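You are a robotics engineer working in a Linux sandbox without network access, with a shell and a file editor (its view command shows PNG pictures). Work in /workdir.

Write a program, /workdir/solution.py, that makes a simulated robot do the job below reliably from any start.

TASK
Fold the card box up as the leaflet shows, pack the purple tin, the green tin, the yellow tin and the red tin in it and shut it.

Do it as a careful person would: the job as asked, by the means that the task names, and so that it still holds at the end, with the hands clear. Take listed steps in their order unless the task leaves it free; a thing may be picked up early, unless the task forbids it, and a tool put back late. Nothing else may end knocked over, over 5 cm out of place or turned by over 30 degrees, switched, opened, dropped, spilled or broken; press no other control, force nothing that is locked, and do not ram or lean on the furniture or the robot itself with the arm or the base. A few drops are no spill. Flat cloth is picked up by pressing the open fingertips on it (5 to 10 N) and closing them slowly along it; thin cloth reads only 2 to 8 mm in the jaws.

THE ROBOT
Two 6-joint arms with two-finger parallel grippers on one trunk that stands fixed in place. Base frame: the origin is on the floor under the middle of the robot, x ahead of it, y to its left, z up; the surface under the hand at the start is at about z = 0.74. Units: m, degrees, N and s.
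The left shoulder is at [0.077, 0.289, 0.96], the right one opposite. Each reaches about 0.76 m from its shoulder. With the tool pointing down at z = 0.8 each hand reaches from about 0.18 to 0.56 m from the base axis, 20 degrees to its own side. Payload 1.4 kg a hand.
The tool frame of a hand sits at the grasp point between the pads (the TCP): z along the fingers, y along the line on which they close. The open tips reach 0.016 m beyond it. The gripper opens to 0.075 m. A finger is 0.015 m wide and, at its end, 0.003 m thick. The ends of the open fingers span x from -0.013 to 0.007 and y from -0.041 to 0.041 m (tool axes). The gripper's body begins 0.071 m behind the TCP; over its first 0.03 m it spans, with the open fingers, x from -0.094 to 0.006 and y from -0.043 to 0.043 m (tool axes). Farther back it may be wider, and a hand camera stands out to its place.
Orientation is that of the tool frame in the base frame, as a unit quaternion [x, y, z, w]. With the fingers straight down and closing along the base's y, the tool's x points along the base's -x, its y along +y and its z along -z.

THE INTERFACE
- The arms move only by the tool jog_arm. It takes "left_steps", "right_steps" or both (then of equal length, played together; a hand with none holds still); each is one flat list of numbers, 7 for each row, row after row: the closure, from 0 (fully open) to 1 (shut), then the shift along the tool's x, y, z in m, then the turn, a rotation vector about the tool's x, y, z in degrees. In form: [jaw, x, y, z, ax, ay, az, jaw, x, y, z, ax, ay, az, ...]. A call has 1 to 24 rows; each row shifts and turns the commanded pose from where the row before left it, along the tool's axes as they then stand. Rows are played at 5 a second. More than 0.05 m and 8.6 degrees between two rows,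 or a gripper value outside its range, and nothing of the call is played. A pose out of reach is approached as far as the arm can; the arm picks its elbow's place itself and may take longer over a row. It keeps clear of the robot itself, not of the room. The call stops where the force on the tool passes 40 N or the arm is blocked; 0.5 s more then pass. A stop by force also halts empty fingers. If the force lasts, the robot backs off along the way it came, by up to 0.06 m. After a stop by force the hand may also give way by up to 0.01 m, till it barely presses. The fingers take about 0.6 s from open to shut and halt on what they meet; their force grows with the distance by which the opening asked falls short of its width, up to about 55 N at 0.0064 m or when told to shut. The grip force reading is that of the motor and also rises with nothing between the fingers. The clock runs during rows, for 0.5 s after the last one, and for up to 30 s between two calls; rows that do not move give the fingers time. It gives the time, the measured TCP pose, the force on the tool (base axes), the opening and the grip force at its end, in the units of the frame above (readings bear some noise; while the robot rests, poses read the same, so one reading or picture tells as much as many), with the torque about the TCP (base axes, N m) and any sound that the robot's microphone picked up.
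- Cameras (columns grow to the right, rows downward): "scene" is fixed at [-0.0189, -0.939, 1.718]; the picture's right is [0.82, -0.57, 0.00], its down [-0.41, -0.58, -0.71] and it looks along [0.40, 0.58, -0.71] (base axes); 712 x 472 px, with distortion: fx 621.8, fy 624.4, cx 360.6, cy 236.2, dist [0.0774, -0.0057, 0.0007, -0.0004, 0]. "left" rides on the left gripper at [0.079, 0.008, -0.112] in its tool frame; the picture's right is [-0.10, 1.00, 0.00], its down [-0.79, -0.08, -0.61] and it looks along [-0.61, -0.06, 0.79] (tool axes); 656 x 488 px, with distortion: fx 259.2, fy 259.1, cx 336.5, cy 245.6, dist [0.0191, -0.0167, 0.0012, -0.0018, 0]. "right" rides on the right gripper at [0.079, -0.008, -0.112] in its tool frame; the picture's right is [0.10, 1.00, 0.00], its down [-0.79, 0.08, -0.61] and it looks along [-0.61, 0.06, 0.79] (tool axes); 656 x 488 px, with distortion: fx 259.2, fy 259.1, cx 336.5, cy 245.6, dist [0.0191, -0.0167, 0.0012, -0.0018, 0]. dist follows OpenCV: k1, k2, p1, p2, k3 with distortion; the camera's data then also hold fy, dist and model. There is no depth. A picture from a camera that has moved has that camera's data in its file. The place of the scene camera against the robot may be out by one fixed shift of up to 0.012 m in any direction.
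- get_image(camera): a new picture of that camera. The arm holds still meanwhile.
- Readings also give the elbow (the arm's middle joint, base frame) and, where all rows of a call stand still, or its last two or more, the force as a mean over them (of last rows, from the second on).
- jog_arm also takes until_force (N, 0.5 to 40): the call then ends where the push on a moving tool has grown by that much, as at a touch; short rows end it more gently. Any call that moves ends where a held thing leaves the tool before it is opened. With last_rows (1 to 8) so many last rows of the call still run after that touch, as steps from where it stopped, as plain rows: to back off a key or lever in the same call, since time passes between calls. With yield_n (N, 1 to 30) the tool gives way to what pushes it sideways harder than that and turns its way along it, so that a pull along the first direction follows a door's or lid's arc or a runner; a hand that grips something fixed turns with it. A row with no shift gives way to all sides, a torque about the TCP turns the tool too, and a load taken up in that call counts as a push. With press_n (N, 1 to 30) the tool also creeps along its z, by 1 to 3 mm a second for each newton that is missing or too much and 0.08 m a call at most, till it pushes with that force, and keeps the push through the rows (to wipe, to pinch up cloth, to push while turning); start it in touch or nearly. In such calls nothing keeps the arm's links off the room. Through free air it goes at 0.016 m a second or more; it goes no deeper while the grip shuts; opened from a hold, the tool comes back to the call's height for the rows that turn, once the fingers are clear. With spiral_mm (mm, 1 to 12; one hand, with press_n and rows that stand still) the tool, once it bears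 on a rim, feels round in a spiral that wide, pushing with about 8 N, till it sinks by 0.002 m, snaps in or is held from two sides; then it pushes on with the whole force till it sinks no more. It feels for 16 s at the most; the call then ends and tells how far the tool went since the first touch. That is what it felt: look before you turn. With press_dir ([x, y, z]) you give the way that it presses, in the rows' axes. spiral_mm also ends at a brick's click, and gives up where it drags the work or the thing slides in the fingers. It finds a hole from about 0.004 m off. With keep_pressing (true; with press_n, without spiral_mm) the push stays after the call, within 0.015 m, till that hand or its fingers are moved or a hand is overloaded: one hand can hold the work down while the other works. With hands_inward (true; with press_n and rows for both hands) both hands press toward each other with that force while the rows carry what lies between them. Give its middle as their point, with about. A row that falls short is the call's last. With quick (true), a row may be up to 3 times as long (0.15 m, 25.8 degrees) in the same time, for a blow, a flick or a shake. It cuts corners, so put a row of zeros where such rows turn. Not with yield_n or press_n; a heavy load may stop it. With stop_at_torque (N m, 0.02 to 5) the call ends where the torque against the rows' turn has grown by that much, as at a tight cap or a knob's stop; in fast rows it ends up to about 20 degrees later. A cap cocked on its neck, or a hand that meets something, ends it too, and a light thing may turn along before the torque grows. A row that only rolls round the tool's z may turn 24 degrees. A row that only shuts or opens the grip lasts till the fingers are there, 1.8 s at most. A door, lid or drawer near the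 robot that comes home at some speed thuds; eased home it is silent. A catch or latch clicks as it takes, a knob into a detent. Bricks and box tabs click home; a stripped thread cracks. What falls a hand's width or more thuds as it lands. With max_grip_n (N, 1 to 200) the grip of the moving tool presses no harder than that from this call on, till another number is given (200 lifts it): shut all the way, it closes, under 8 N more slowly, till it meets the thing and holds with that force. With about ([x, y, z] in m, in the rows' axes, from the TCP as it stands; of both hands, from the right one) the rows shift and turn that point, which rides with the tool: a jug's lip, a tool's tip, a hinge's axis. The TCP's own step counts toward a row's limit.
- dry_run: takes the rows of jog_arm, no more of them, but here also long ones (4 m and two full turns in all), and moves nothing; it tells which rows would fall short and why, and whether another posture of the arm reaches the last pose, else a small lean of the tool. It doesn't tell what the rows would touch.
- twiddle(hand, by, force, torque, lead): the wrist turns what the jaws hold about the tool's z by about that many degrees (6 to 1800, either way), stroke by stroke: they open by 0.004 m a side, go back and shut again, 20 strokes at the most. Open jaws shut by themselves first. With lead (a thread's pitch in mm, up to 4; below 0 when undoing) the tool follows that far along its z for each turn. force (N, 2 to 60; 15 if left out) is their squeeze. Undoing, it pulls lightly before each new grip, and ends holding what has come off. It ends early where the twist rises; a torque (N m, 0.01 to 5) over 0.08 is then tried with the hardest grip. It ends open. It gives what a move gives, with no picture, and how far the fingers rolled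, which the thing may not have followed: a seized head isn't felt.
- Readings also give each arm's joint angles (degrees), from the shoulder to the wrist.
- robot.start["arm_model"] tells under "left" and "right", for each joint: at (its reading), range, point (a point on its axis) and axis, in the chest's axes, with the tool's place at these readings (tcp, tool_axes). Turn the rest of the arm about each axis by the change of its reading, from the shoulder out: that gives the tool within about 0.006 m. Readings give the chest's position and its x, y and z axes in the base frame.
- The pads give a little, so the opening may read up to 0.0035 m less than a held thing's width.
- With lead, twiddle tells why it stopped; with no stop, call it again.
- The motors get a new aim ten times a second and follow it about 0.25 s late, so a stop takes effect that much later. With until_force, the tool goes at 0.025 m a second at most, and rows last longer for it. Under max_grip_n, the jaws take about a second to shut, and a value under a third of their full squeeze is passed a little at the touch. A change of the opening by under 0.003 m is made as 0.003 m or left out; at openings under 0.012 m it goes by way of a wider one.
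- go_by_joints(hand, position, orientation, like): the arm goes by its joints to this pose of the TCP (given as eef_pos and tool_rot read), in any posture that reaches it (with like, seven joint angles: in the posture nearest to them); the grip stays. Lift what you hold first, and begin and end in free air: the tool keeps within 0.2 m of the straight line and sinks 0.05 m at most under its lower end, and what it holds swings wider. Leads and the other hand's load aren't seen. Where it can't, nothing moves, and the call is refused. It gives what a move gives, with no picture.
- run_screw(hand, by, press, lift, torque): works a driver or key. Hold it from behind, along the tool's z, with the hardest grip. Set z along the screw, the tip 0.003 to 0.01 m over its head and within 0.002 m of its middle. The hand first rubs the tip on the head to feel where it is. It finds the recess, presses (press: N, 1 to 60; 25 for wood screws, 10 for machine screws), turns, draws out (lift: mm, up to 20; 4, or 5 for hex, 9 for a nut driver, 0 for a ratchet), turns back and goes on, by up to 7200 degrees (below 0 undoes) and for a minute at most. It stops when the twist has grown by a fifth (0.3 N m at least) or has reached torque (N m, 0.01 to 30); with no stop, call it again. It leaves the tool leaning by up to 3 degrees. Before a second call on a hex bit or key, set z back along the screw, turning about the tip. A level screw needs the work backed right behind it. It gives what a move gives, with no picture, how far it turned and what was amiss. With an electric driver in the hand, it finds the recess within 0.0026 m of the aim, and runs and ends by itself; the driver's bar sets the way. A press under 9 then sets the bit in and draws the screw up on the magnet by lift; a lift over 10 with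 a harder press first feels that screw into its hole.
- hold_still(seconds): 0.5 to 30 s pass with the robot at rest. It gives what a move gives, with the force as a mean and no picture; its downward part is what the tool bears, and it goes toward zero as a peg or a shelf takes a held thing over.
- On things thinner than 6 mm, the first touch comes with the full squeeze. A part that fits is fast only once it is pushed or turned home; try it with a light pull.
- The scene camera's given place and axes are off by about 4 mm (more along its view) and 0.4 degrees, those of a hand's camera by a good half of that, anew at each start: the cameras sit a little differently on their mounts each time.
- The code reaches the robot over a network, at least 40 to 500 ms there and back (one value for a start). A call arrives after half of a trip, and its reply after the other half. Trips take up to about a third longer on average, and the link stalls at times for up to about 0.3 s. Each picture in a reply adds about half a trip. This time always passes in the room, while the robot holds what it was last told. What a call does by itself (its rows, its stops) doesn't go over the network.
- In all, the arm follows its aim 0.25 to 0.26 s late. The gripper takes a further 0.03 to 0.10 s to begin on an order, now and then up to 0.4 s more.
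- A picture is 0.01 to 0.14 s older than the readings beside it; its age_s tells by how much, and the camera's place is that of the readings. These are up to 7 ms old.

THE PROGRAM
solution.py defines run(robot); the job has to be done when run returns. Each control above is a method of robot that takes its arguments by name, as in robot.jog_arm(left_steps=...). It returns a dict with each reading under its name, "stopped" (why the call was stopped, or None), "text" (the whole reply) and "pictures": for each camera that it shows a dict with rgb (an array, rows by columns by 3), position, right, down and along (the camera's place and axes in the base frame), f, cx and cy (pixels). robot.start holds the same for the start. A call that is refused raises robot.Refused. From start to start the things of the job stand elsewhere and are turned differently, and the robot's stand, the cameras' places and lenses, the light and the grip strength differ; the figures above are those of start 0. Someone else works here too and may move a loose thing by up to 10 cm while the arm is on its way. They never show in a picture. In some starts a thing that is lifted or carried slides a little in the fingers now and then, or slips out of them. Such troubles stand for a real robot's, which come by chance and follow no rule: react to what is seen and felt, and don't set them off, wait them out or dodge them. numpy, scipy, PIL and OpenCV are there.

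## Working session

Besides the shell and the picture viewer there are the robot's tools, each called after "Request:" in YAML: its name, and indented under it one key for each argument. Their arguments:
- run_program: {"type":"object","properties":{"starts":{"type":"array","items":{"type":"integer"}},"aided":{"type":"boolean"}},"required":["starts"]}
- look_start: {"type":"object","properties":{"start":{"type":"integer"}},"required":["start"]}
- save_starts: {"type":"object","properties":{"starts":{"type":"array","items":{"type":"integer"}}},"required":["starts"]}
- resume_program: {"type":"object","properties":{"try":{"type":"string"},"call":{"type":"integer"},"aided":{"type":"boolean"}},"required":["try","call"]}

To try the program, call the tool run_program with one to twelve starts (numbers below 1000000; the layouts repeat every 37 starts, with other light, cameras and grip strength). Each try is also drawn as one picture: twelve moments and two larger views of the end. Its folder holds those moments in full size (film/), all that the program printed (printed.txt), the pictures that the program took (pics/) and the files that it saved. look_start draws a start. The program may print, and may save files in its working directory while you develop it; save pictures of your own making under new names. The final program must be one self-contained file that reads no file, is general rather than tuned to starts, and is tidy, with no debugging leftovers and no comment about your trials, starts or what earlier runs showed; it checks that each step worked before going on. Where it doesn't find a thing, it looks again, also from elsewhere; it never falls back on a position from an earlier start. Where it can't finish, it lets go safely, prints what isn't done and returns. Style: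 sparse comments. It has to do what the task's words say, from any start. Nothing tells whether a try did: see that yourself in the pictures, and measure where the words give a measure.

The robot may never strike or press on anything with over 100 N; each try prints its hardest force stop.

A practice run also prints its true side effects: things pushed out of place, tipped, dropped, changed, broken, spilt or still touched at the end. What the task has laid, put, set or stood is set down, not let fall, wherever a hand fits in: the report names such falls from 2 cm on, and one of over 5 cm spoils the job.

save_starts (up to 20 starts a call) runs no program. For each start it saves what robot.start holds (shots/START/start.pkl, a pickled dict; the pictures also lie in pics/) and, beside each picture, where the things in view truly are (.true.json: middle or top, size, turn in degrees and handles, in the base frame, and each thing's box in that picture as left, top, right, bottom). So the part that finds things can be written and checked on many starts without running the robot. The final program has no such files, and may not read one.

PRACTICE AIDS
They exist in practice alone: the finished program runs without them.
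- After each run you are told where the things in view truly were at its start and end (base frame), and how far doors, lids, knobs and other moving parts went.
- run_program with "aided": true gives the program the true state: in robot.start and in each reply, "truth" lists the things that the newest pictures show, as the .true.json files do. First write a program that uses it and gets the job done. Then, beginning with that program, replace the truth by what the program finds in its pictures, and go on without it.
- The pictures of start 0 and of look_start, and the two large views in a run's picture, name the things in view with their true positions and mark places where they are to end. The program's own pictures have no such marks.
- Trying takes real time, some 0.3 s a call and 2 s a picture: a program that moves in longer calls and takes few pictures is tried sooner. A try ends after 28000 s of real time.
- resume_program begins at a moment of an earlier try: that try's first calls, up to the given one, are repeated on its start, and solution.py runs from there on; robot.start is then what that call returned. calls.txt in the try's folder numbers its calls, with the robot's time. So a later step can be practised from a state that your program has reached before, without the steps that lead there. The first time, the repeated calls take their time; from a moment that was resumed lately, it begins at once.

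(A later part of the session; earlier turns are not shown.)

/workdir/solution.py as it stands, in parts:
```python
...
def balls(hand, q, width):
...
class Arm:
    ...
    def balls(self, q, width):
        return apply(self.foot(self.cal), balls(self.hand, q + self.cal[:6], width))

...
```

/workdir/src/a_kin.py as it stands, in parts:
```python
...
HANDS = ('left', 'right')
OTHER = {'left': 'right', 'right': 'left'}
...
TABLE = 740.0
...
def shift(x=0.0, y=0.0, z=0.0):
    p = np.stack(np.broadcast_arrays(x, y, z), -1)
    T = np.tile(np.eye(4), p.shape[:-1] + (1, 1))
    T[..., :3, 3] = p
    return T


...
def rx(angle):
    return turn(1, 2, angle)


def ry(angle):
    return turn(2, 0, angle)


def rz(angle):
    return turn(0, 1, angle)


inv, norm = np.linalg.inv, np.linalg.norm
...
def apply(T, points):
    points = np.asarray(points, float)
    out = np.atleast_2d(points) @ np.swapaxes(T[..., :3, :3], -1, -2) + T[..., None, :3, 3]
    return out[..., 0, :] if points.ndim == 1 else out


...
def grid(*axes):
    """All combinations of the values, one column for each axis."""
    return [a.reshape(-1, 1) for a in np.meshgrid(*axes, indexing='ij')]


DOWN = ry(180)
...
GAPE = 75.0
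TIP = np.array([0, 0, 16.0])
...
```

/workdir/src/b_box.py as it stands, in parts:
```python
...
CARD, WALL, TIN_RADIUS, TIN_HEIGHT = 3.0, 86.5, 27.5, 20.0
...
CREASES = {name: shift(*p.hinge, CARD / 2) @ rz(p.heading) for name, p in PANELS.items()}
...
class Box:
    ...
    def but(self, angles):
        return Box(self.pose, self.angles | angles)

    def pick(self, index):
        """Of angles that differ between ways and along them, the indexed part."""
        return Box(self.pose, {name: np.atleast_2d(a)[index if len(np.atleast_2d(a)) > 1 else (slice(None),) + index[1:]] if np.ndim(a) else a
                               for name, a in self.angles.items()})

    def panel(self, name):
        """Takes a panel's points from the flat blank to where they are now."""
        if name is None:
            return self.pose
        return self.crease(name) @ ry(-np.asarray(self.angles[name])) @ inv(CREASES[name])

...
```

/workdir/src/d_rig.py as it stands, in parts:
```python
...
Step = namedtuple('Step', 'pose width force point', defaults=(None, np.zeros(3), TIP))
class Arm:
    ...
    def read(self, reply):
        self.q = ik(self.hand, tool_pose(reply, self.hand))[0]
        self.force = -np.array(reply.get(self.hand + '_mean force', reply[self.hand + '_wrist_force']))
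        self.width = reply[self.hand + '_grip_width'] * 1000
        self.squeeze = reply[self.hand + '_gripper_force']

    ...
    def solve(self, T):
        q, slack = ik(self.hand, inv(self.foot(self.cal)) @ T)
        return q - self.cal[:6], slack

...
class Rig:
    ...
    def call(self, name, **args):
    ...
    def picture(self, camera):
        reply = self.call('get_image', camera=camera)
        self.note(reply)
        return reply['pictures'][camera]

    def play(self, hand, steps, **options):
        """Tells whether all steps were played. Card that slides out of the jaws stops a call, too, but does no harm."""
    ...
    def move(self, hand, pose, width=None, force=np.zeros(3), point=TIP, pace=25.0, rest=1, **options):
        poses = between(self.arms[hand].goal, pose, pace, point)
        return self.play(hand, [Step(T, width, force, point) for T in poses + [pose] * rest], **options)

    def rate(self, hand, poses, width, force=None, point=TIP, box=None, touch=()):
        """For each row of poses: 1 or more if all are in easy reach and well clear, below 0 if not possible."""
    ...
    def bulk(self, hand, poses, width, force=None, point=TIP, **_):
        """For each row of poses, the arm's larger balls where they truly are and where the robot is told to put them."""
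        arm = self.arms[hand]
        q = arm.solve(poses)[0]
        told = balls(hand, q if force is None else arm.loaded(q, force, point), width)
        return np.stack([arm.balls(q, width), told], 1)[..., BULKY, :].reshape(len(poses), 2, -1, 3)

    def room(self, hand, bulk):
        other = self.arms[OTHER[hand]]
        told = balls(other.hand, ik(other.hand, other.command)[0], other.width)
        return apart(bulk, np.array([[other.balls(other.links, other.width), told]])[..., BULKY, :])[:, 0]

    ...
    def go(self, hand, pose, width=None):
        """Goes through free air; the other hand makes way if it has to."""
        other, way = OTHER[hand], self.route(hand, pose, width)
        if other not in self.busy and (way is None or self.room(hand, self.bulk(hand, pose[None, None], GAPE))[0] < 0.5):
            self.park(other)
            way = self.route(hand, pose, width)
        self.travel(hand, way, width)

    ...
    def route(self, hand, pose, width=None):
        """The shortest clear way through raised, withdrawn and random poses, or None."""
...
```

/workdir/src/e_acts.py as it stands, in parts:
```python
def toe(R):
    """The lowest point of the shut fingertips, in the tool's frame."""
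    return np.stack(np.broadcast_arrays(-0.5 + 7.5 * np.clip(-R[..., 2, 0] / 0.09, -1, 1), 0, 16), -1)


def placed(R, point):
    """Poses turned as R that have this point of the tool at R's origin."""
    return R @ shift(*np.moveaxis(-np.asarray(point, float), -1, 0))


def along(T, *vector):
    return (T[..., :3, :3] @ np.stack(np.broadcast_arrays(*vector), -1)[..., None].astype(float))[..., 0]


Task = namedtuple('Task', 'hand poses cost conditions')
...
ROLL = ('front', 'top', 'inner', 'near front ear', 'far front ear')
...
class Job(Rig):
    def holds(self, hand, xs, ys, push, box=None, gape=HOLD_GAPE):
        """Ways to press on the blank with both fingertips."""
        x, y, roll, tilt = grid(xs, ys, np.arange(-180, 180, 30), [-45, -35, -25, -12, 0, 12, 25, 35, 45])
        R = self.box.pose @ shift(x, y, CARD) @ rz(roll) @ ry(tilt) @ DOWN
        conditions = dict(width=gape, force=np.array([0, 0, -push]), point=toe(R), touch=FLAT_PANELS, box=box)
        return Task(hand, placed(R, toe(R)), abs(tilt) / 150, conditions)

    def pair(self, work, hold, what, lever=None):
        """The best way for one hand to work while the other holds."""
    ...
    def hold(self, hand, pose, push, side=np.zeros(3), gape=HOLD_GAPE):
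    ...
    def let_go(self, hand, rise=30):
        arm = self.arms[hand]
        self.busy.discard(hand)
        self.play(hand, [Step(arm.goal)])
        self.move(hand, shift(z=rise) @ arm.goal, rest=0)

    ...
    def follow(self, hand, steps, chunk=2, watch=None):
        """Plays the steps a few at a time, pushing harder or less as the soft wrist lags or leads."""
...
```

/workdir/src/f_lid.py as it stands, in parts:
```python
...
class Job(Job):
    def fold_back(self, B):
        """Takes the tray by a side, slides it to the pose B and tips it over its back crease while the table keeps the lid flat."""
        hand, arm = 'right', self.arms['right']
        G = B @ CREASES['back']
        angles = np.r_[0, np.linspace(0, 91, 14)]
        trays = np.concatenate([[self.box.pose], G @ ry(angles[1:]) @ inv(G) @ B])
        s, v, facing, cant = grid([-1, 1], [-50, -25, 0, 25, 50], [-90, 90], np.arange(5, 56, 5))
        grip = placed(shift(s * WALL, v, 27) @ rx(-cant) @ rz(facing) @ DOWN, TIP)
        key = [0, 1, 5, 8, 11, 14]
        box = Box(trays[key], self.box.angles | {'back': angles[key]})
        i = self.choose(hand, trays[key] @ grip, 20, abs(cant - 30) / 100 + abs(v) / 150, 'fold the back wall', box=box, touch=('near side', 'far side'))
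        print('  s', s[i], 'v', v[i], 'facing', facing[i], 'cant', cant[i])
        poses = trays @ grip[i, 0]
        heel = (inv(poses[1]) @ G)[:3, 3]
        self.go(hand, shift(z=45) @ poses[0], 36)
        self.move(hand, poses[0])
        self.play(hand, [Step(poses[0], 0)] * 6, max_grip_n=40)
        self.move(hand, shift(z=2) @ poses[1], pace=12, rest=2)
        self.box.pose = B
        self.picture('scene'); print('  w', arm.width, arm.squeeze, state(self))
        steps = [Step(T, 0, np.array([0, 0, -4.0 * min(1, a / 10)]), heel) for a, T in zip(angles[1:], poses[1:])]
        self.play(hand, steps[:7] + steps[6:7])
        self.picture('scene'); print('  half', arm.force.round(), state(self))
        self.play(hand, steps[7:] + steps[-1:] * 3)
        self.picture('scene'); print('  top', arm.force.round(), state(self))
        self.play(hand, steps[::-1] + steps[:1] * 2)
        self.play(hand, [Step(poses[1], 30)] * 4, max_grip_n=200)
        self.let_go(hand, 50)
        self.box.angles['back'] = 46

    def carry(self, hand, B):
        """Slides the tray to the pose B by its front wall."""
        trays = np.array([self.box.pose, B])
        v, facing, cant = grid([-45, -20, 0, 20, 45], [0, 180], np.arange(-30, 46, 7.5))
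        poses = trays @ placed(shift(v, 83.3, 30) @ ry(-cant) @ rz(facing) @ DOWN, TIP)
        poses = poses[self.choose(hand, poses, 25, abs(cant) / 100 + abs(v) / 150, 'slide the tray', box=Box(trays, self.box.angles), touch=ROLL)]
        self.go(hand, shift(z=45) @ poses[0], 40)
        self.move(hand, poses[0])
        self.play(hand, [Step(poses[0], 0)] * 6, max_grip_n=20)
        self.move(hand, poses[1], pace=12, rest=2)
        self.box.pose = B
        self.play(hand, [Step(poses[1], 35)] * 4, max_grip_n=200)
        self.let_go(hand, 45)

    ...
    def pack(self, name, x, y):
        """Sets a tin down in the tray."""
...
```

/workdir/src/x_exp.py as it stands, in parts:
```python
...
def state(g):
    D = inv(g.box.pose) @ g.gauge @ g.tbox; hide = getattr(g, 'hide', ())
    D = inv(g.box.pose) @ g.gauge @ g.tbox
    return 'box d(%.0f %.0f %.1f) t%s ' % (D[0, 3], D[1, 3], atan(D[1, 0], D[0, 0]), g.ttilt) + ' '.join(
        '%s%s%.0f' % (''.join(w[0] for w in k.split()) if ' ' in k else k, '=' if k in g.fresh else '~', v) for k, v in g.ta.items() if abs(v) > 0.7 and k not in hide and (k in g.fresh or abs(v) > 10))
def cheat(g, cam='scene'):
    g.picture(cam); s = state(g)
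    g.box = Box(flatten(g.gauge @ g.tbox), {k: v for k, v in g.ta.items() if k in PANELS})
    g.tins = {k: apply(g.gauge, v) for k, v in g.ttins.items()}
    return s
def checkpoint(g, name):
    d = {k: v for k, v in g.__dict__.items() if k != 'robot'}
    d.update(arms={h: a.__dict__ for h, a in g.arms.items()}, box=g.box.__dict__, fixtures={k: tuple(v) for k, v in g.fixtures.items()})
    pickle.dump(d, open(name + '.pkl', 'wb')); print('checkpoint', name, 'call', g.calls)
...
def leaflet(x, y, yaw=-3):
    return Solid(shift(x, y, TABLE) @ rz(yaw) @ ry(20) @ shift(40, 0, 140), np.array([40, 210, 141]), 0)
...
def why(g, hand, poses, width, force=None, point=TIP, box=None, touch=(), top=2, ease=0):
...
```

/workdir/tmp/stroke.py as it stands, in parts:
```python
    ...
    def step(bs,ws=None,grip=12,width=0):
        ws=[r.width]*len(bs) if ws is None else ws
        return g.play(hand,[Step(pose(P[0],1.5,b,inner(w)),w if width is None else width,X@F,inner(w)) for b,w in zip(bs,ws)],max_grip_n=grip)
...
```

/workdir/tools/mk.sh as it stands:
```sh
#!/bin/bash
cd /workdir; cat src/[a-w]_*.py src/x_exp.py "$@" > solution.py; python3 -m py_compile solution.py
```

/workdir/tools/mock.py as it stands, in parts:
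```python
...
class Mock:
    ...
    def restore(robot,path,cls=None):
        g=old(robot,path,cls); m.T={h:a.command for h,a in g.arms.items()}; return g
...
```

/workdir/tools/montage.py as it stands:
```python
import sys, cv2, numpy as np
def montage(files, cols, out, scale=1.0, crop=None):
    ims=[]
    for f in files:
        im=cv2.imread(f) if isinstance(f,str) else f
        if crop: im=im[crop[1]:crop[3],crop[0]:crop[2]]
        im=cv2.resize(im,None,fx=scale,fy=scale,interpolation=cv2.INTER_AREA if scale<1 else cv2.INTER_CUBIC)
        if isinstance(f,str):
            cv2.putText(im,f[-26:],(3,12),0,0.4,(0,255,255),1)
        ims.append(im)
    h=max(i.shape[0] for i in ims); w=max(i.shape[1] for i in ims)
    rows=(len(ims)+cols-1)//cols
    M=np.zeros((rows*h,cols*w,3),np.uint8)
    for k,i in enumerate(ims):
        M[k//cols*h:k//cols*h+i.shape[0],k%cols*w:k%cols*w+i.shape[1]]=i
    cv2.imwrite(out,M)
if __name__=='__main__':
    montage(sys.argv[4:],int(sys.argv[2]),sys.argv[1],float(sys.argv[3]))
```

```bash
cd /workdir && cat > tmp/t.py <<'E'
def run(robot):
    g=restore(robot,'060_start1/tuck.pkl')
    for x,y,yaw in ((400,0,0),(440,0,0),(360,0,0),(400,60,0),(400,-100,0),(400,0,15),(400,0,-15),(320,0,0),(460,-150,0)):
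        g.box.pose=B=shift(x,y,TABLE)@rz(yaw); g.fixtures['leaflet']=leaflet(x+170,y); g.fixtures.pop('rack',0)
        G = B @ CREASES['back']
        angles = np.r_[0, np.linspace(0, 91, 14)]
        trays = np.concatenate([[B], G @ ry(angles[1:]) @ inv(G) @ B])
        s, v, facing, cant = grid([-1, 1], [-50, -25, 0, 25, 50], [-90, 90], np.arange(-25, 56, 5))
        grip = placed(shift(s * WALL, v, 27) @ rx(-cant) @ rz(facing) @ DOWN, TIP)
        key = [0, 1, 5, 8, 11, 14]
        box = Box(trays[key], g.box.angles | {'back': angles[key]})
        g.explain=-9
        for hand in HANDS:
            sc=g.rate(hand, trays[key] @ grip, 20, box=box, touch=('near side','far side')); i=sc.argmax()
            print(x,y,yaw,hand,sc[i].round(2),s[i],v[i],facing[i],cant[i],end=''); why(g,hand,trays[key] @ grip, 20, box=box, touch=('near side','far side'),top=1)
E
tools/mk.sh tmp/t.py && python3 tools/mock.py 1 2>&1
```

```text
400 0 0 left -5.42 [-1] [-50] [90] [55]  why left 33 j6[5]=-5.42 reach[5]=-5.11 j4[5]=-3.03
400 0 0 right -0.0 [1] [-50] [-90] [10]  why right 127 top[0]=-0.06 front[0]=0.02 inner[3]=0.08
440 0 0 left -6.98 [-1] [-50] [90] [55]  why left 33 reach[5]=-6.98 j6[5]=-5.02 j4[5]=-2.90
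440 0 0 right -0.01 [1] [-50] [-90] [10]  why right 127 top[4]=-0.06 front[4]=0.02 inner[4]=0.08
360 0 0 left -5.84 [-1] [-50] [90] [55]  why left 33 j6[5]=-5.84 reach[5]=-3.46 j4[5]=-3.15
360 0 0 right -0.06 [1] [-50] [-90] [5]  why right 127 top[0]=-0.06 front[2]=0.02 inner[0]=0.08
400 60 0 left -5.06 [-1] [-50] [90] [55]  why left 33 j6[5]=-5.06 j4[5]=-2.39 near side[0]=-1.17
400 60 0 right -0.1 [-1] [25] [90] [5]  why right 93 near wing[5]=-0.51 reach[0]=0.05 tuck[5]=0.15
  why left 33 reach[5]=-14.19 j6[5]=-5.88 j4[5]=-3.05
  why left 67 reach[5]=-14.48 j6[5]=-5.88 j4[5]=-3.32
400 -100 0 left -14.19 [-1] [-50] [90] [55]  why left 33 reach[5]=-14.19 j6[5]=-5.88 j4[5]=-3.05
400 -100 0 right -0.03 [1] [25] [-90] [15]  why right 280 j4[5]=-0.03 j6[0]=0.05 far wing[5]=0.14
  why left 33 reach[5]=-9.21 j6[5]=-6.63 j4[5]=-3.24
  why left 67 reach[5]=-9.52 j6[5]=-6.63 j4[5]=-3.53
400 0 15 left -9.21 [-1] [-50] [90] [55]  why left 33 reach[5]=-9.21 j6[5]=-6.63 j4[5]=-3.24
400 0 15 right -0.02 [-1] [50] [90] [25]  why right 95 front[3]=-0.13 top[4]=-0.10 near front ear[3]=0.05
400 0 -15 left -4.07 [-1] [-50] [90] [55]  why left 33 j6[5]=-4.07 j4[5]=-2.69 reach[5]=-1.34
400 0 -15 right -0.06 [-1] [-50] [90] [30]  why right 94 near wing[5]=-0.18 j4[1]=-0.17 top[4]=0.04
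320 0 0 left -6.28 [-1] [-50] [90] [55]  why left 33 j6[5]=-6.28 j4[5]=-3.26 reach[5]=-2.06
320 0 0 right -0.03 [-1] [-50] [90] [45]  why right 127 top[0]=-0.06 front[2]=0.02 inner[4]=0.08
  why left 33 reach[5]=-21.17 j6[5]=-5.57 j4[5]=-2.92
  why left 67 reach[5]=-21.44 j6[5]=-5.57 j4[5]=-3.17
460 -150 0 left -21.17 [-1] [-50] [90] [55]  why left 33 reach[5]=-21.17 j6[5]=-5.57 j4[5]=-2.92
460 -150 0 right -0.02 [-1] [-50] [-90] [10]  why right 64 inner[2]=-0.39 front[2]=-0.36 near front ear[5]=-0.23
rows 0
```

```bash
cd /workdir && python3 - <<'E'
s=open('/workdir/src/f_lid.py').read()
a=s.index('    def fold_back(self, B):'); b=s.index('    def carry(self')
s=s[:a]+'''    def fold_back(self):
        """Raises the back wall by one of the lid's wings while the left hand holds the tray."""
        hand, arm = 'right', self.arms['right']
        angles = np.linspace(0, 88, 14)
        s, v, facing, cant = grid([-1, 1], [-255, -235, -215], [-90, 90], np.arange(0, 61, 7.5))
        lean = s * (90 - self.box.angles['near wing'])
        grip = placed(shift(s * 81.7, v, 1.5) @ ry(lean) @ shift(z=22) @ rx(cant) @ rz(facing) @ DOWN, TIP)
        key = [0, 4, 8, 11, 13]
        poses = self.box.but({'back': angles}).panel('lid') @ grip
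        work = Task(hand, poses[:, key], abs(cant - 35) / 100, dict(width=20, box=self.box.but({'back': angles[key]}), touch=('near wing', 'far wing', 'lid', 'tuck')))
        i, pose = self.pair(work, self.holds('left', [-30, 0, 30], [25, 50], 20), 'fold the back wall')
        print('  s', s[i], 'v', v[i], 'facing', facing[i], 'cant', cant[i])
        poses = poses[i]
        self.go(hand, poses[0] @ shift(z=-45), 36)
        self.hold('left', pose, 20)
        self.move(hand, poses[0])
        self.play(hand, [Step(poses[0], 0)] * 6, max_grip_n=40)
        self.picture(hand); print('  w', arm.width, arm.squeeze, state(self))
        steps = [Step(T, 0) for T in poses]
        self.play(hand, steps + steps[-1:] * 3)
        self.picture('scene'); print('  top', arm.force.round(), state(self))
        self.play(hand, steps[:3:-1])
        self.play(hand, [Step(poses[4], 36)] * 4, max_grip_n=200)
        self.move(hand, poses[4] @ shift(z=-45), rest=0)
        self.let_go('left')
        self.box.angles['back'] = 28

    def shut(self):
        """The left fingertips stand before the front wall while a right one sweeps the lid over."""
        hand, arm, rest = 'right', self.arms['right'], self.box.angles['back']
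        # The back wall's and the lid's angles, the fingertip's place along the lid and its distance from it, its push.
        way = np.array([(rest, 0, 195, 30, 0), (rest, 0, 145, 26, 0), (50, 6, 135, 12, 0.5), (66, 14, 115, 0, 1), (80, 26, 75, 0, 1.5), (90, 42, 50, 0, 3),
                        (90, 62, 55, 0, 3), (90, 80, 90, 0, 3), (90, 90, 140, 0, 6)])
        stage = np.arange(0, len(way) - 0.9, 0.25)
        back, lid, r, off, push = (np.interp(stage, np.arange(len(way)), column) for column in way.T)
        box = self.box.but(dict(back=back, lid=lid))
        F = box.panel('lid')
        v, roll, tilt, cant = grid([-30, 0, 30], np.arange(-180, 180, 45), [25, 35, 45], [-25, -12, 0, 12, 25])
        R = self.box.pose @ rx(tilt * np.interp(stage, (5, 8), (1, 0.4))) @ ry(cant) @ rz(roll) @ DOWN
        R[..., :3, 3] = (F @ shift(v, -137.7 - r, -off - 3 * (stage < 6)))[..., :3, 3]
        poses, force = placed(R, TIP), along(F, 0, 0, push)
        key = np.arange(0, len(stage), 4)
        work = Task(hand, poses[:, key], abs(cant) / 100 + abs(v) / 200 + abs(tilt - 35) / 100, dict(width=0, force=force[key], box=box.pick((slice(None), key)), touch=('lid', 'tuck')))
        facing, lean, side = grid([-90, 90], [15, 25, 35, 45], [-20, 0, 20])
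        R = self.box.pose @ shift(0, 92, 0) @ rx(-lean) @ ry(0 * side) @ rz(facing) @ DOWN
        stop = Task('left', placed(R, toe(R)), lean / 200, dict(width=60, force=np.array([0, 0, -12.0]), point=toe(R), touch=ROLL))
        i, pose = self.pair(work, stop, 'shut the lid')
        print('  v', v[i], 'roll', roll[i], 'tilt', tilt[i], 'cant', cant[i])
        self.go(hand, poses[i, 0], 0)
        self.hold('left', pose, 12, gape=60)

        def log(k, step, bias):
            if k % 4 == 2 or k >= 20 or k < 0:
                self.picture('left'); B = inv(self.box.pose); print('  ', k, apply(B @ step.pose, TIP).round(), apply(B @ arm.pose, TIP).round(), (B[:3, :3] @ arm.force).round(), state(self), self.heard)

        self.heard = ''
        steps = [Step(T, 0, f) for T, f in zip(poses[i], force)]
        bias = self.follow(hand, steps, 2, log)
        for push in (10, 18, 28):
            self.play(hand, [steps[-1]._replace(force=np.array([0, 0, -push]))] * 4); log(-push, steps[-1], bias)
        checkpoint(self, 'pressed')
        self.let_go(hand, 60); log(-1, steps[-1], bias)
        self.call('hold_still', seconds=5); log(-1, steps[-1], bias)
        self.let_go('left', 60)

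'''+s[b:]
open('/workdir/src/f_lid.py','w').write(s)
E
cat > tmp/r.py <<'E'
def run(robot):
    g=restore(robot,'060_start1/tuck.pkl'); g.hide=ROLL+('near side','far side','near back ear','far back ear')
    g.fold_back(); print(cheat(g)); checkpoint(g,'back')
    for name,x,y in (('purple tin',-37,-38),('green tin',37,-38),('yellow tin',-37,26),('red tin',37,26)):
        g.pack(name,x,y); print(cheat(g))
    checkpoint(g,'packed')
    g.shut()
E
tools/mk.sh tmp/r.py && python3 tools/mock.py 1 2>&1 | grep -i "plan\|pair\|why\|trouble\|Error\| v \|roll"
```

```text
  why right 53 j4[4]=-0.56 table[0]=0.17 tuck[1]=0.60
  why right 35 j4[4]=-1.03 table[0]=0.17 tuck[1]=0.70
    i, pose = self.pair(work, self.holds('left', [-30, 0, 30], [25, 50], 20), 'fold the back wall')
  File "/workdir/solution.py", line 704, in pair
    raise Trouble(f'found no way for the {(hold if len(a) else work).hand} hand to {what}')
solution.Trouble: found no way for the right hand to fold the back wall
```

```bash
cd /workdir && python3 - <<'E'
s=open('/workdir/src/f_lid.py').read()
s=s.replace("""        s, v, facing, cant = grid([-1, 1], [-255, -235, -215], [-90, 90], np.arange(0, 61, 7.5))
        lean = s * (90 - self.box.angles['near wing'])
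""","""        s, v, facing, cant, bend = grid([-1, 1], [-255, -235, -215], [-90, 90], np.arange(0, 61, 7.5), [0, 12, 24, 36])
        lean = s * (90 - self.box.angles['near wing'] - bend * angles / 88)
""").replace("work = Task(hand, poses[:, key], abs(cant - 35) / 100,","work = Task(hand, poses[:, key], abs(cant - 35) / 100 + bend / 100,").replace("'facing', facing[i], 'cant', cant[i])\n        poses = poses[i]","'facing', facing[i], 'cant', cant[i], bend[i])\n        poses = poses[i]")
open('/workdir/src/f_lid.py','w').write(s)
E
tools/mk.sh tmp/r.py && python3 tools/mock.py 1 2>&1 | grep -i "plan\|pair\|why\|trouble\|Error\| v \|roll"
```

```text
  pair fold the back wall right work 0.22 hold 0.16 gap 0.53 cost 0.62
  s [1] v [-255] facing [-90] cant [37.5] [36]
  plan pack the purple tin left score 0.95 of 0.95
  roll [45] tilt [0] spin [30]
  why right 380 reach[0]=-1.79 far side[1]=-0.59 far back ear[1]=-0.50
  why right 311 reach[0]=-1.79 far side[1]=-0.51 j6[0]=-0.28
  plan pack the green tin left score 0.22 of 0.31
  roll [-90] tilt [-12] spin [0]
  why right 414 reach[0]=-1.65 j6[0]=-1.43 purple tin[1]=-0.31
  why right 345 reach[0]=-1.65 j6[0]=-1.43 purple tin[1]=-0.66
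  plan pack the yellow tin left score 0.52 of 0.52
  roll [-60] tilt [0] spin [0]
  why right 379 reach[0]=-4.07 j6[0]=-2.67 green tin[1]=-0.79
  why right 310 reach[0]=-4.07 j6[0]=-2.67 far side[1]=-0.51
  plan pack the red tin left score 0.61 of 0.61
  roll [-120] tilt [0] spin [0]
  pair shut the lid right work 1.35 hold 0.55 gap 0.15 cost 0.45
  v [0] roll [0] tilt [25] cant [-12]
```

Request:
resume_program:
  try: "060_start1"
  call: 470
  aided: true

```text
start 1: the program crashed; ended at 718 s after 1 calls; force stops 2, the hardest at 56 N; side effects: none; picture: runs/061_start1/film.png
truly, at the start (base frame, m): card box middle [0.372, -0.068, 0.741], turned 170.0 degrees; purple tin middle [0.247, 0.244, 0.75], turned 68.0 degrees; card box inside top [0.372, -0.07, 0.743], turned 170.0 degrees; green tin middle [0.344, 0.269, 0.75], turned -8.0 degrees; yellow tin middle [0.422, 0.243, 0.75], turned -84.0 degrees; red tin middle [0.509, 0.229, 0.75], turned -97.0 degrees; card box right side middle [0.262, -0.049, 0.741], turned to 0.0 degrees (shut 90.0, open 0.0); card box right front ear middle [0.281, 0.061, 0.741], turned to -0.0 degrees (shut 90.0, open 0.0); card box front wall middle [0.392, 0.042, 0.741], turned to -0.0 degrees (shut 90.0, open 0.0); card box wall top middle [0.396, 0.071, 0.741], turned to -0.0 degrees (shut 90.0, open 0.0); card box right back ear middle [0.243, -0.16, 0.741], turned to 0.0 degrees (shut 90.0, open 0.0); card box inner wall middle [0.401, 0.099, 0.741], turned to -0.0 degrees (shut 90.0, open 0.0); card box back wall middle [0.353, -0.179, 0.741], turned to -0.0 degrees (shut 90.0, open 0.0); card box left side middle [0.483, -0.087, 0.741], turned to 0.0 degrees (shut 90.0, open 0.0);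 card box left front ear middle [0.502, 0.023, 0.741], turned to -0.0 degrees (shut 90.0, open 0.0); card box right lid wing middle [0.234, -0.27, 0.741], turned to 0.0 degrees (shut 90.0, open 0.0)
truly, at the end (base frame, m): card box middle [0.383, 0.013, 0.742], turned 176.0 degrees; purple tin middle [0.247, 0.244, 0.75], turned 68.0 degrees; card box inside top [0.383, 0.011, 0.743], turned 176.0 degrees; green tin middle [0.344, 0.269, 0.75], turned -8.0 degrees; yellow tin middle [0.422, 0.243, 0.75], turned -84.0 degrees; red tin middle [0.509, 0.229, 0.75], turned -97.0 degrees; card box back wall middle [0.375, -0.099, 0.742], turned to -0.0 degrees (shut 90.0, open 0.0); card box lid flap middle [0.363, -0.284, 0.762], turned to 98.8 degrees (shut 90.0, open 0.0); card box left lid wing middle [0.447, -0.215, 0.761], turned to 98.2 degrees (shut 90.0, open 0.0); card box right back ear middle [0.32, -0.065, 0.766], turned to 93.5 degrees (shut 90.0, open 0.0); card box lid middle [0.368, -0.206, 0.741], turned to 0.0 degrees (shut 90.0, open 0.0); card box right lid wing middle [0.289, -0.204, 0.761], turned to 98.5 degrees (shut 90.0, open 0.0); card box left back ear middle [0.435, -0.073, 0.767], turned to 92.5 degrees (shut 90.0, open 0.0); card box right side middle [0.297, 0.018, 0.767], turned to 91.4 degrees (shut 90.0, open 0.0); card box left side middle [0.469, 0.007, 0.767], turned to 89.7 degrees (shut 90.0, open 0.0); card box inner wall middle [0.388, 0.092, 0.767], turned to 88.2 degrees (shut 90.0, open 0.0)
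truly, parts that move: card box right side turns from 90 (shut) to 0 (open) degrees: 0 at the start, 0 to 91.5 on the way, 91.4 at the end; card box right front ear turns from 90 (shut) to 0 (open) degrees: -0 at the start, -0 to -0 on the way, -0 at the end; card box front wall turns from 90 (shut) to 0 (open) degrees: -0 at the start, -0 to 89.6 on the way, 89.5 at the end; card box wall top turns from 90 (shut) to 0 (open) degrees: -0 at the start, -0 to 92.6 on the way, 91 at the end; card box right back ear turns from 90 (shut) to 0 (open) degrees: 0 at the start, 0 to 93.8 on the way, 93.5 at the end; card box inner wall turns from 90 (shut) to 0 (open) degrees: -0 at the start, -0 to 88.2 on the way, 88.2 at the end; card box back wall turns from 90 (shut) to 0 (open) degrees: -0 at the start, -0.7 to -0 on the way, -0 at the end; card box left side turns from 90 (shut) to 0 (open) degrees: 0 at the start, 0 to 89.8 on the way, 89.7 at the end
  pair fold the back wall right work 0.22 hold 0.16 gap 0.53 cost 0.62
  s [1] v [-255] facing [-90] cant [37.5] [36]
STOP right stopped in row 13 (right hand): the arm was blocked; the commanded pose is now the measured one
Traceback (most recent call last):
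  File "solution.py", line 1240, in run
    g.fold_back(); print(cheat(g)); checkpoint(g,'back')
    ~~~~~~~~~~~^^
  File "solution.py", line 1004, in fold_back
    self.go(hand, poses[0] @ shift(z=-45), 36)
    ~~~~~~~^^^^^^^^^^^^^^^^^^^^^^^^^^^^^^^^^^^
  File "solution.py", line 572, in go
    self.travel(hand, way, width)
    ~~~~~~~~~~~^^^^^^^^^^^^^^^^^^
  File "solution.py", line 582, in travel
    raise Trouble(f'the {hand} arm was stopped on its way')
<run_path>.Trouble: the right arm was stopped on its way
```

```bash
cd /workdir/runs/061_start1 && python3 -c "
from PIL import Image
im=Image.open('film.png'); w,h=im.size; im.crop((0,600,w,h)).save('/workdir/tmp/m.png')"
```

```text
(no output)
```

View /workdir/tmp/m.png

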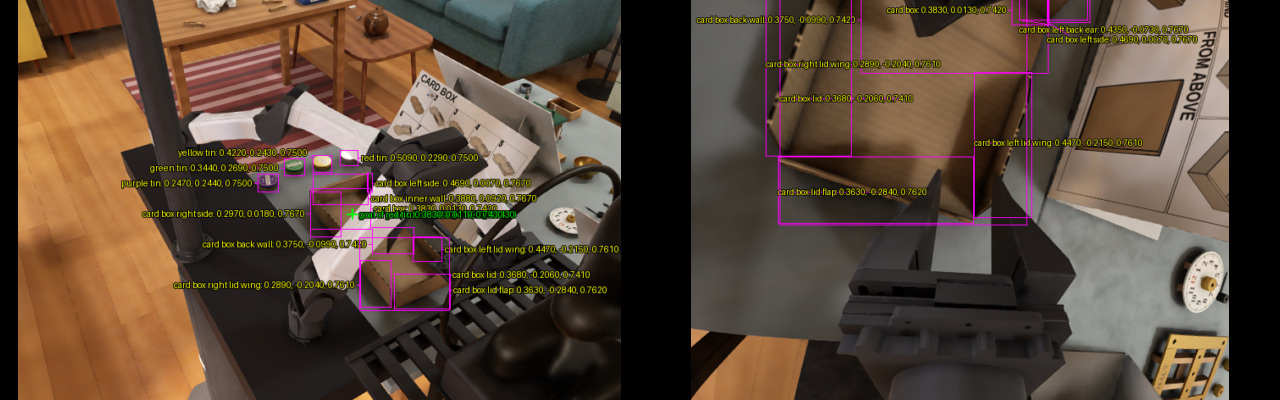

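```bash
cd /workdir && python3 - <<'E'
s=open('/workdir/src/d_rig.py').read()
s=s.replace("""        other, way = OTHER[hand], self.route(hand, pose, width)
        if other not in self.busy and (way is None or self.room(hand, self.bulk(hand, pose[None, None], GAPE))[0] < 0.5):
""","""        other, way = OTHER[hand], self.route(hand, pose, width)
        if other not in self.busy and (way is None or self.room(hand, self.bulk(hand, np.array([way]), GAPE))[0] < 2):
""")
open('/workdir/src/d_rig.py','w').write(s)
E
tools/mk.sh tmp/r.py && python3 tools/mock.py 1 2>&1 | grep -i "trouble\|Error\|rows\|route"
```

```text
rows 464
```

Request:
resume_program:
  try: "060_start1"
  call: 470
  aided: true

```text
start 1: the program crashed; ended at 722 s after 2 calls; force stops 0; side effects: none; picture: runs/062_start1/film.png
truly, at the start (base frame, m): card box middle [0.372, -0.068, 0.741], turned 170.0 degrees; purple tin middle [0.247, 0.244, 0.75], turned 68.0 degrees; card box inside top [0.372, -0.07, 0.743], turned 170.0 degrees; green tin middle [0.344, 0.269, 0.75], turned -8.0 degrees; yellow tin middle [0.422, 0.243, 0.75], turned -84.0 degrees; red tin middle [0.509, 0.229, 0.75], turned -97.0 degrees; card box right side middle [0.262, -0.049, 0.741], turned to 0.0 degrees (shut 90.0, open 0.0); card box right front ear middle [0.281, 0.061, 0.741], turned to -0.0 degrees (shut 90.0, open 0.0); card box front wall middle [0.392, 0.042, 0.741], turned to -0.0 degrees (shut 90.0, open 0.0); card box wall top middle [0.396, 0.071, 0.741], turned to -0.0 degrees (shut 90.0, open 0.0); card box right back ear middle [0.243, -0.16, 0.741], turned to 0.0 degrees (shut 90.0, open 0.0); card box inner wall middle [0.401, 0.099, 0.741], turned to -0.0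 degrees (shut 90.0, open 0.0); card box back wall middle [0.353, -0.179, 0.741], turned to -0.0 degrees (shut 90.0, open 0.0); card box left side middle [0.483, -0.087, 0.741], turned to 0.0 degrees (shut 90.0, open 0.0); card box left front ear middle [0.502, 0.023, 0.741], turned to -0.0 degrees (shut 90.0, open 0.0); card box right lid wing middle [0.234, -0.27, 0.741], turned to 0.0 degrees (shut 90.0, open 0.0)
truly, at the end (base frame, m): card box middle [0.383, 0.013, 0.742], turned 176.0 degrees; purple tin middle [0.247, 0.244, 0.75], turned 68.0 degrees; card box inside top [0.383, 0.011, 0.743], turned 176.0 degrees; green tin middle [0.344, 0.269, 0.75], turned -8.0 degrees; yellow tin middle [0.422, 0.243, 0.75], turned -84.0 degrees; red tin middle [0.509, 0.229, 0.75], turned -97.0 degrees; card box lid flap middle [0.363, -0.284, 0.762], turned to 98.8 degrees (shut 90.0, open 0.0); card box left lid wing middle [0.447, -0.215, 0.761], turned to 98.2 degrees (shut 90.0, open 0.0); card box lid middle [0.368, -0.206, 0.741], turned to 0.0 degrees (shut 90.0, open 0.0); card box right lid wing middle [0.289, -0.204, 0.761], turned to 98.5 degrees (shut 90.0, open 0.0); card box back wall middle [0.375, -0.099, 0.742], turned to -0.0 degrees (shut 90.0, open 0.0); card box left back ear middle [0.435, -0.073, 0.767], turned to 92.5 degrees (shut 90.0, open 0.0); card box right back ear middle [0.32, -0.065, 0.766], turned to 93.5 degrees (shut 90.0, open 0.0); card box left side middle [0.469, 0.007, 0.767], turned to 89.7 degrees (shut 90.0, open 0.0); card box wall top middle [0.388, 0.096, 0.792], turned to 91.0 degrees (shut 90.0, open 0.0); box leaflet middle [0.627, -0.041, 0.873], turned -93.0 degrees
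truly, parts that move: card box right side turns from 90 (shut) to 0 (open) degrees: 0 at the start, 0 to 91.4 on the way, 91.4 at the end; card box right front ear turns from 90 (shut) to 0 (open) degrees: -0 at the start, -0 to -0 on the way, -0 at the end; card box front wall turns from 90 (shut) to 0 (open) degrees: -0 at the start, -0 to 89.5 on the way, 89.5 at the end; card box wall top turns from 90 (shut) to 0 (open) degrees: -0 at the start, -0 to 91 on the way, 91 at the end; card box right back ear turns from 90 (shut) to 0 (open) degrees: 0 at the start, 0 to 93.5 on the way, 93.5 at the end; card box inner wall turns from 90 (shut) to 0 (open) degrees: -0 at the start, -0 to 88.2 on the way, 88.2 at the end; card box back wall turns from 90 (shut) to 0 (open) degrees: -0 at the start, -0 to -0 on the way, -0 at the end; card box left side turns from 90 (shut) to 0 (open) degrees: 0 at the start, 0 to 89.7 on the way, 89.7 at the end
  pair fold the back wall right work 0.22 hold 0.16 gap 0.53 cost 0.62
  s [1] v [-255] facing [-90] cant [37.5] [36]
STOP right stopped in row 13 (right hand): the arm was blocked; the commanded pose is now the measured one
Traceback (most recent call last):
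  File "solution.py", line 1240, in run
    g.fold_back(); print(cheat(g)); checkpoint(g,'back')
    ~~~~~~~~~~~^^
  File "solution.py", line 1004, in fold_back
    self.go(hand, poses[0] @ shift(z=-45), 36)
    ~~~~~~~^^^^^^^^^^^^^^^^^^^^^^^^^^^^^^^^^^^
  File "solution.py", line 572, in go
    self.travel(hand, way, width)
    ~~~~~~~~~~~^^^^^^^^^^^^^^^^^^
  File "solution.py", line 582, in travel
    raise Trouble(f'the {hand} arm was stopped on its way')
<run_path>.Trouble: the right arm was stopped on its way
```

```bash
cd /workdir && cat > tmp/t.py <<'E'
def run(robot):
    g=restore(robot,'060_start1/tuck.pkl')
    a=g.arms['right']; print(a.q.round())
    old=g.travel
    def travel(hand,way,width=None):
        if hand=='right':
            for T in way: print(a.solve(T)[0].round(), T[:3,3].round())
            raise SystemExit
        old(hand,way,width)
    g.travel=travel
    g.fold_back()
E
tools/mk.sh tmp/t.py && python3 tools/mock.py 1 2>&1; ls runs/062_start1/film; python3 tools/montage.py tmp/m.png 2 1 runs/062_start1/film/00*.png runs/062_start1/film/11*.png
```

```text
[ -5.  18. 121.  40. -15.  -3.]
  pair fold the back wall right work 0.22 hold 0.16 gap 0.53 cost 0.62
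  s [1] v [-255] facing [-90] cant [37.5] [36]
[ -6.  19. 120.  39. -16.   3.] [ 328. -277.  831.]
[ -7.  21. 119.  39. -17.   8.] [ 335. -274.  829.]
[ -8.  23. 118.  38. -19.  14.] [ 342. -271.  827.]
[ -9.  24. 117.  38. -21.  19.] [ 349. -268.  826.]
[-10.  26. 116.  37. -23.  25.] [ 356. -266.  824.]
[-11.  28. 116.  36. -25.  31.] [ 365. -265.  823.]
[-12.  29. 115.  36. -26.  36.] [ 373. -265.  821.]
[-13.  31. 114.  35. -28.  42.] [ 381. -265.  820.]
[-14.  33. 113.  35. -30.  47.] [ 390. -267.  818.]
[-15.  34. 112.  34. -32.  53.] [ 399. -269.  817.]
[-16.  36. 111.  34. -33.  59.] [ 408. -271.  815.]
[-17.  38. 110.  33. -35.  64.] [ 417. -275.  813.]
[-18.  39. 109.  33. -37.  70.] [ 425. -279.  811.]
00_713s.png
01_713s.png
02_713s.png
03_714s.png
04_714s.png
05_714s.png
06_714s.png
07_714s.png
08_714s.png
09_722s.png
10_722s.png
11_722s.png
```

View /workdir/tmp/m.png

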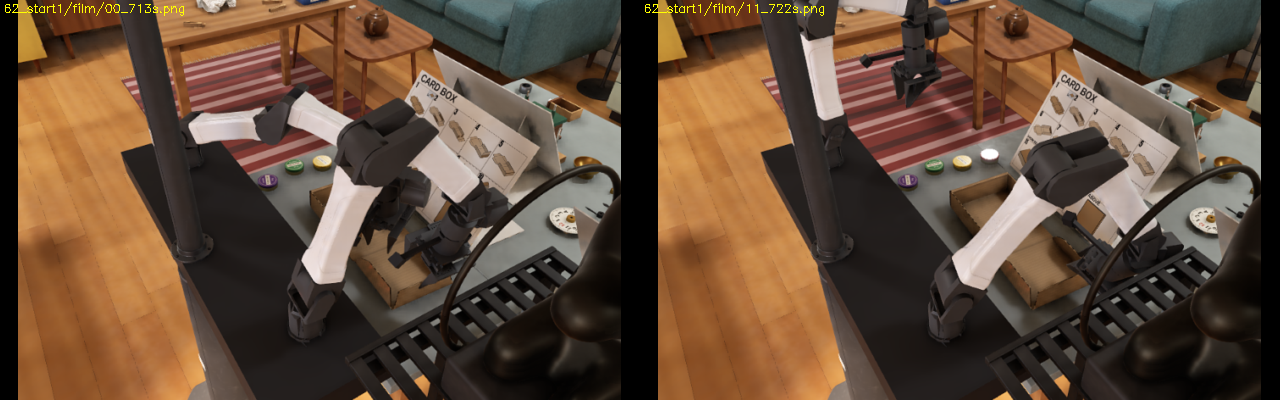

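```bash
cd /workdir; cat tools/dev.py; python3 - <<'E'
import sys; sys.path.insert(0,'/workdir')
import solution as S, numpy as np
q=np.array([-18,39,109,33,-37,70.]); b=S.balls('right',q,36)
for p,r in list(zip(b,S.RADII))[-16:]: print(p.round(),r)
E
python3 tools/montage.py tmp/m.png 3 0.75 shots/1/pics/*scene.png shots/12/pics/*scene.png shots/4/pics/*scene.png shots/22/pics/*scene.png shots/15/pics/*scene.png shots/10/pics/*scene.png
```

```text
import json, numpy as np, cv2, pickle
from scipy.spatial.transform import Rotation as Rot
def loadpic(path):
    p=json.load(open(path.replace('.png','.json')))
    p={k:(np.array(v) if isinstance(v,list) else v) for k,v in p.items()}
    p['rgb']=cv2.imread(path)[:,:,::-1].copy()
    return p
def truth(s):
    T={}
    for c in ('scene','left','right'):
        for t in json.load(open(f'/workdir/shots/{s%37}/pics/000_{c}.true.json'))['things']: T[t['name']]=t
    return T
def boxpose(T):
    b=T['card box']; c=np.array(b['centre']); a=np.radians(b['yaw']-180)
    num=0;den=0
    for n,m in (('card box inner wall',(0,169.5)),('card box back wall',(0,-112.3)),('card box lid',(0,-219.4)),('card box right front ear',(-112.1,112.2)),('card box right back ear',(-112.1,-112.2)),('card box front wall',(0,112.3)),('card box right side',(-112.2,0)),('card box left side',(112.2,0))):
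        if n in T:
            d=(np.array(T[n]['centre'])-c)[:2]*1000
            num+=m[0]*d[1]-m[1]*d[0]; den+=m[0]*d[0]+m[1]*d[1]
    a=np.arctan2(num,den)
    return c,a
def K(p): return np.array([[p['f'],0,p['cx']],[0,p['fy'],p['cy']],[0,0,1.]])
def proj(p,P,R=None,t=None):
    R=np.array([p['right'],p['down'],p['along']]) if R is None else R
    t=p['position'] if t is None else t
    X=(np.asarray(P,float).reshape(-1,3)-t)@R.T
    return cv2.projectPoints(X,np.zeros(3),np.zeros(3),K(p),np.array(p['dist'],float))[0][:,0]
[ 457. -390.  824.] 14.0
[ 418. -378.  866.] 31.0
[ 413. -395.  890.] 31.0
[ 408. -413.  915.] 31.0
[ 404. -289.  952.] 22.0
[ 410. -319.  919.] 18.0
[ 455. -428.  914.] 42.0
[ 456. -429.  953.] 42.0
[ 409. -413.  989.] 42.0
[ 386. -406. 1027.] 40.0
[ 361. -398. 1070.] 40.0
[ 336. -390. 1112.] 40.0
[ 311. -381. 1155.] 40.0
[ 237. -358. 1165.] 40.0
[ 199. -345. 1115.] 40.0
[ 157. -331. 1061.] 40.0
```

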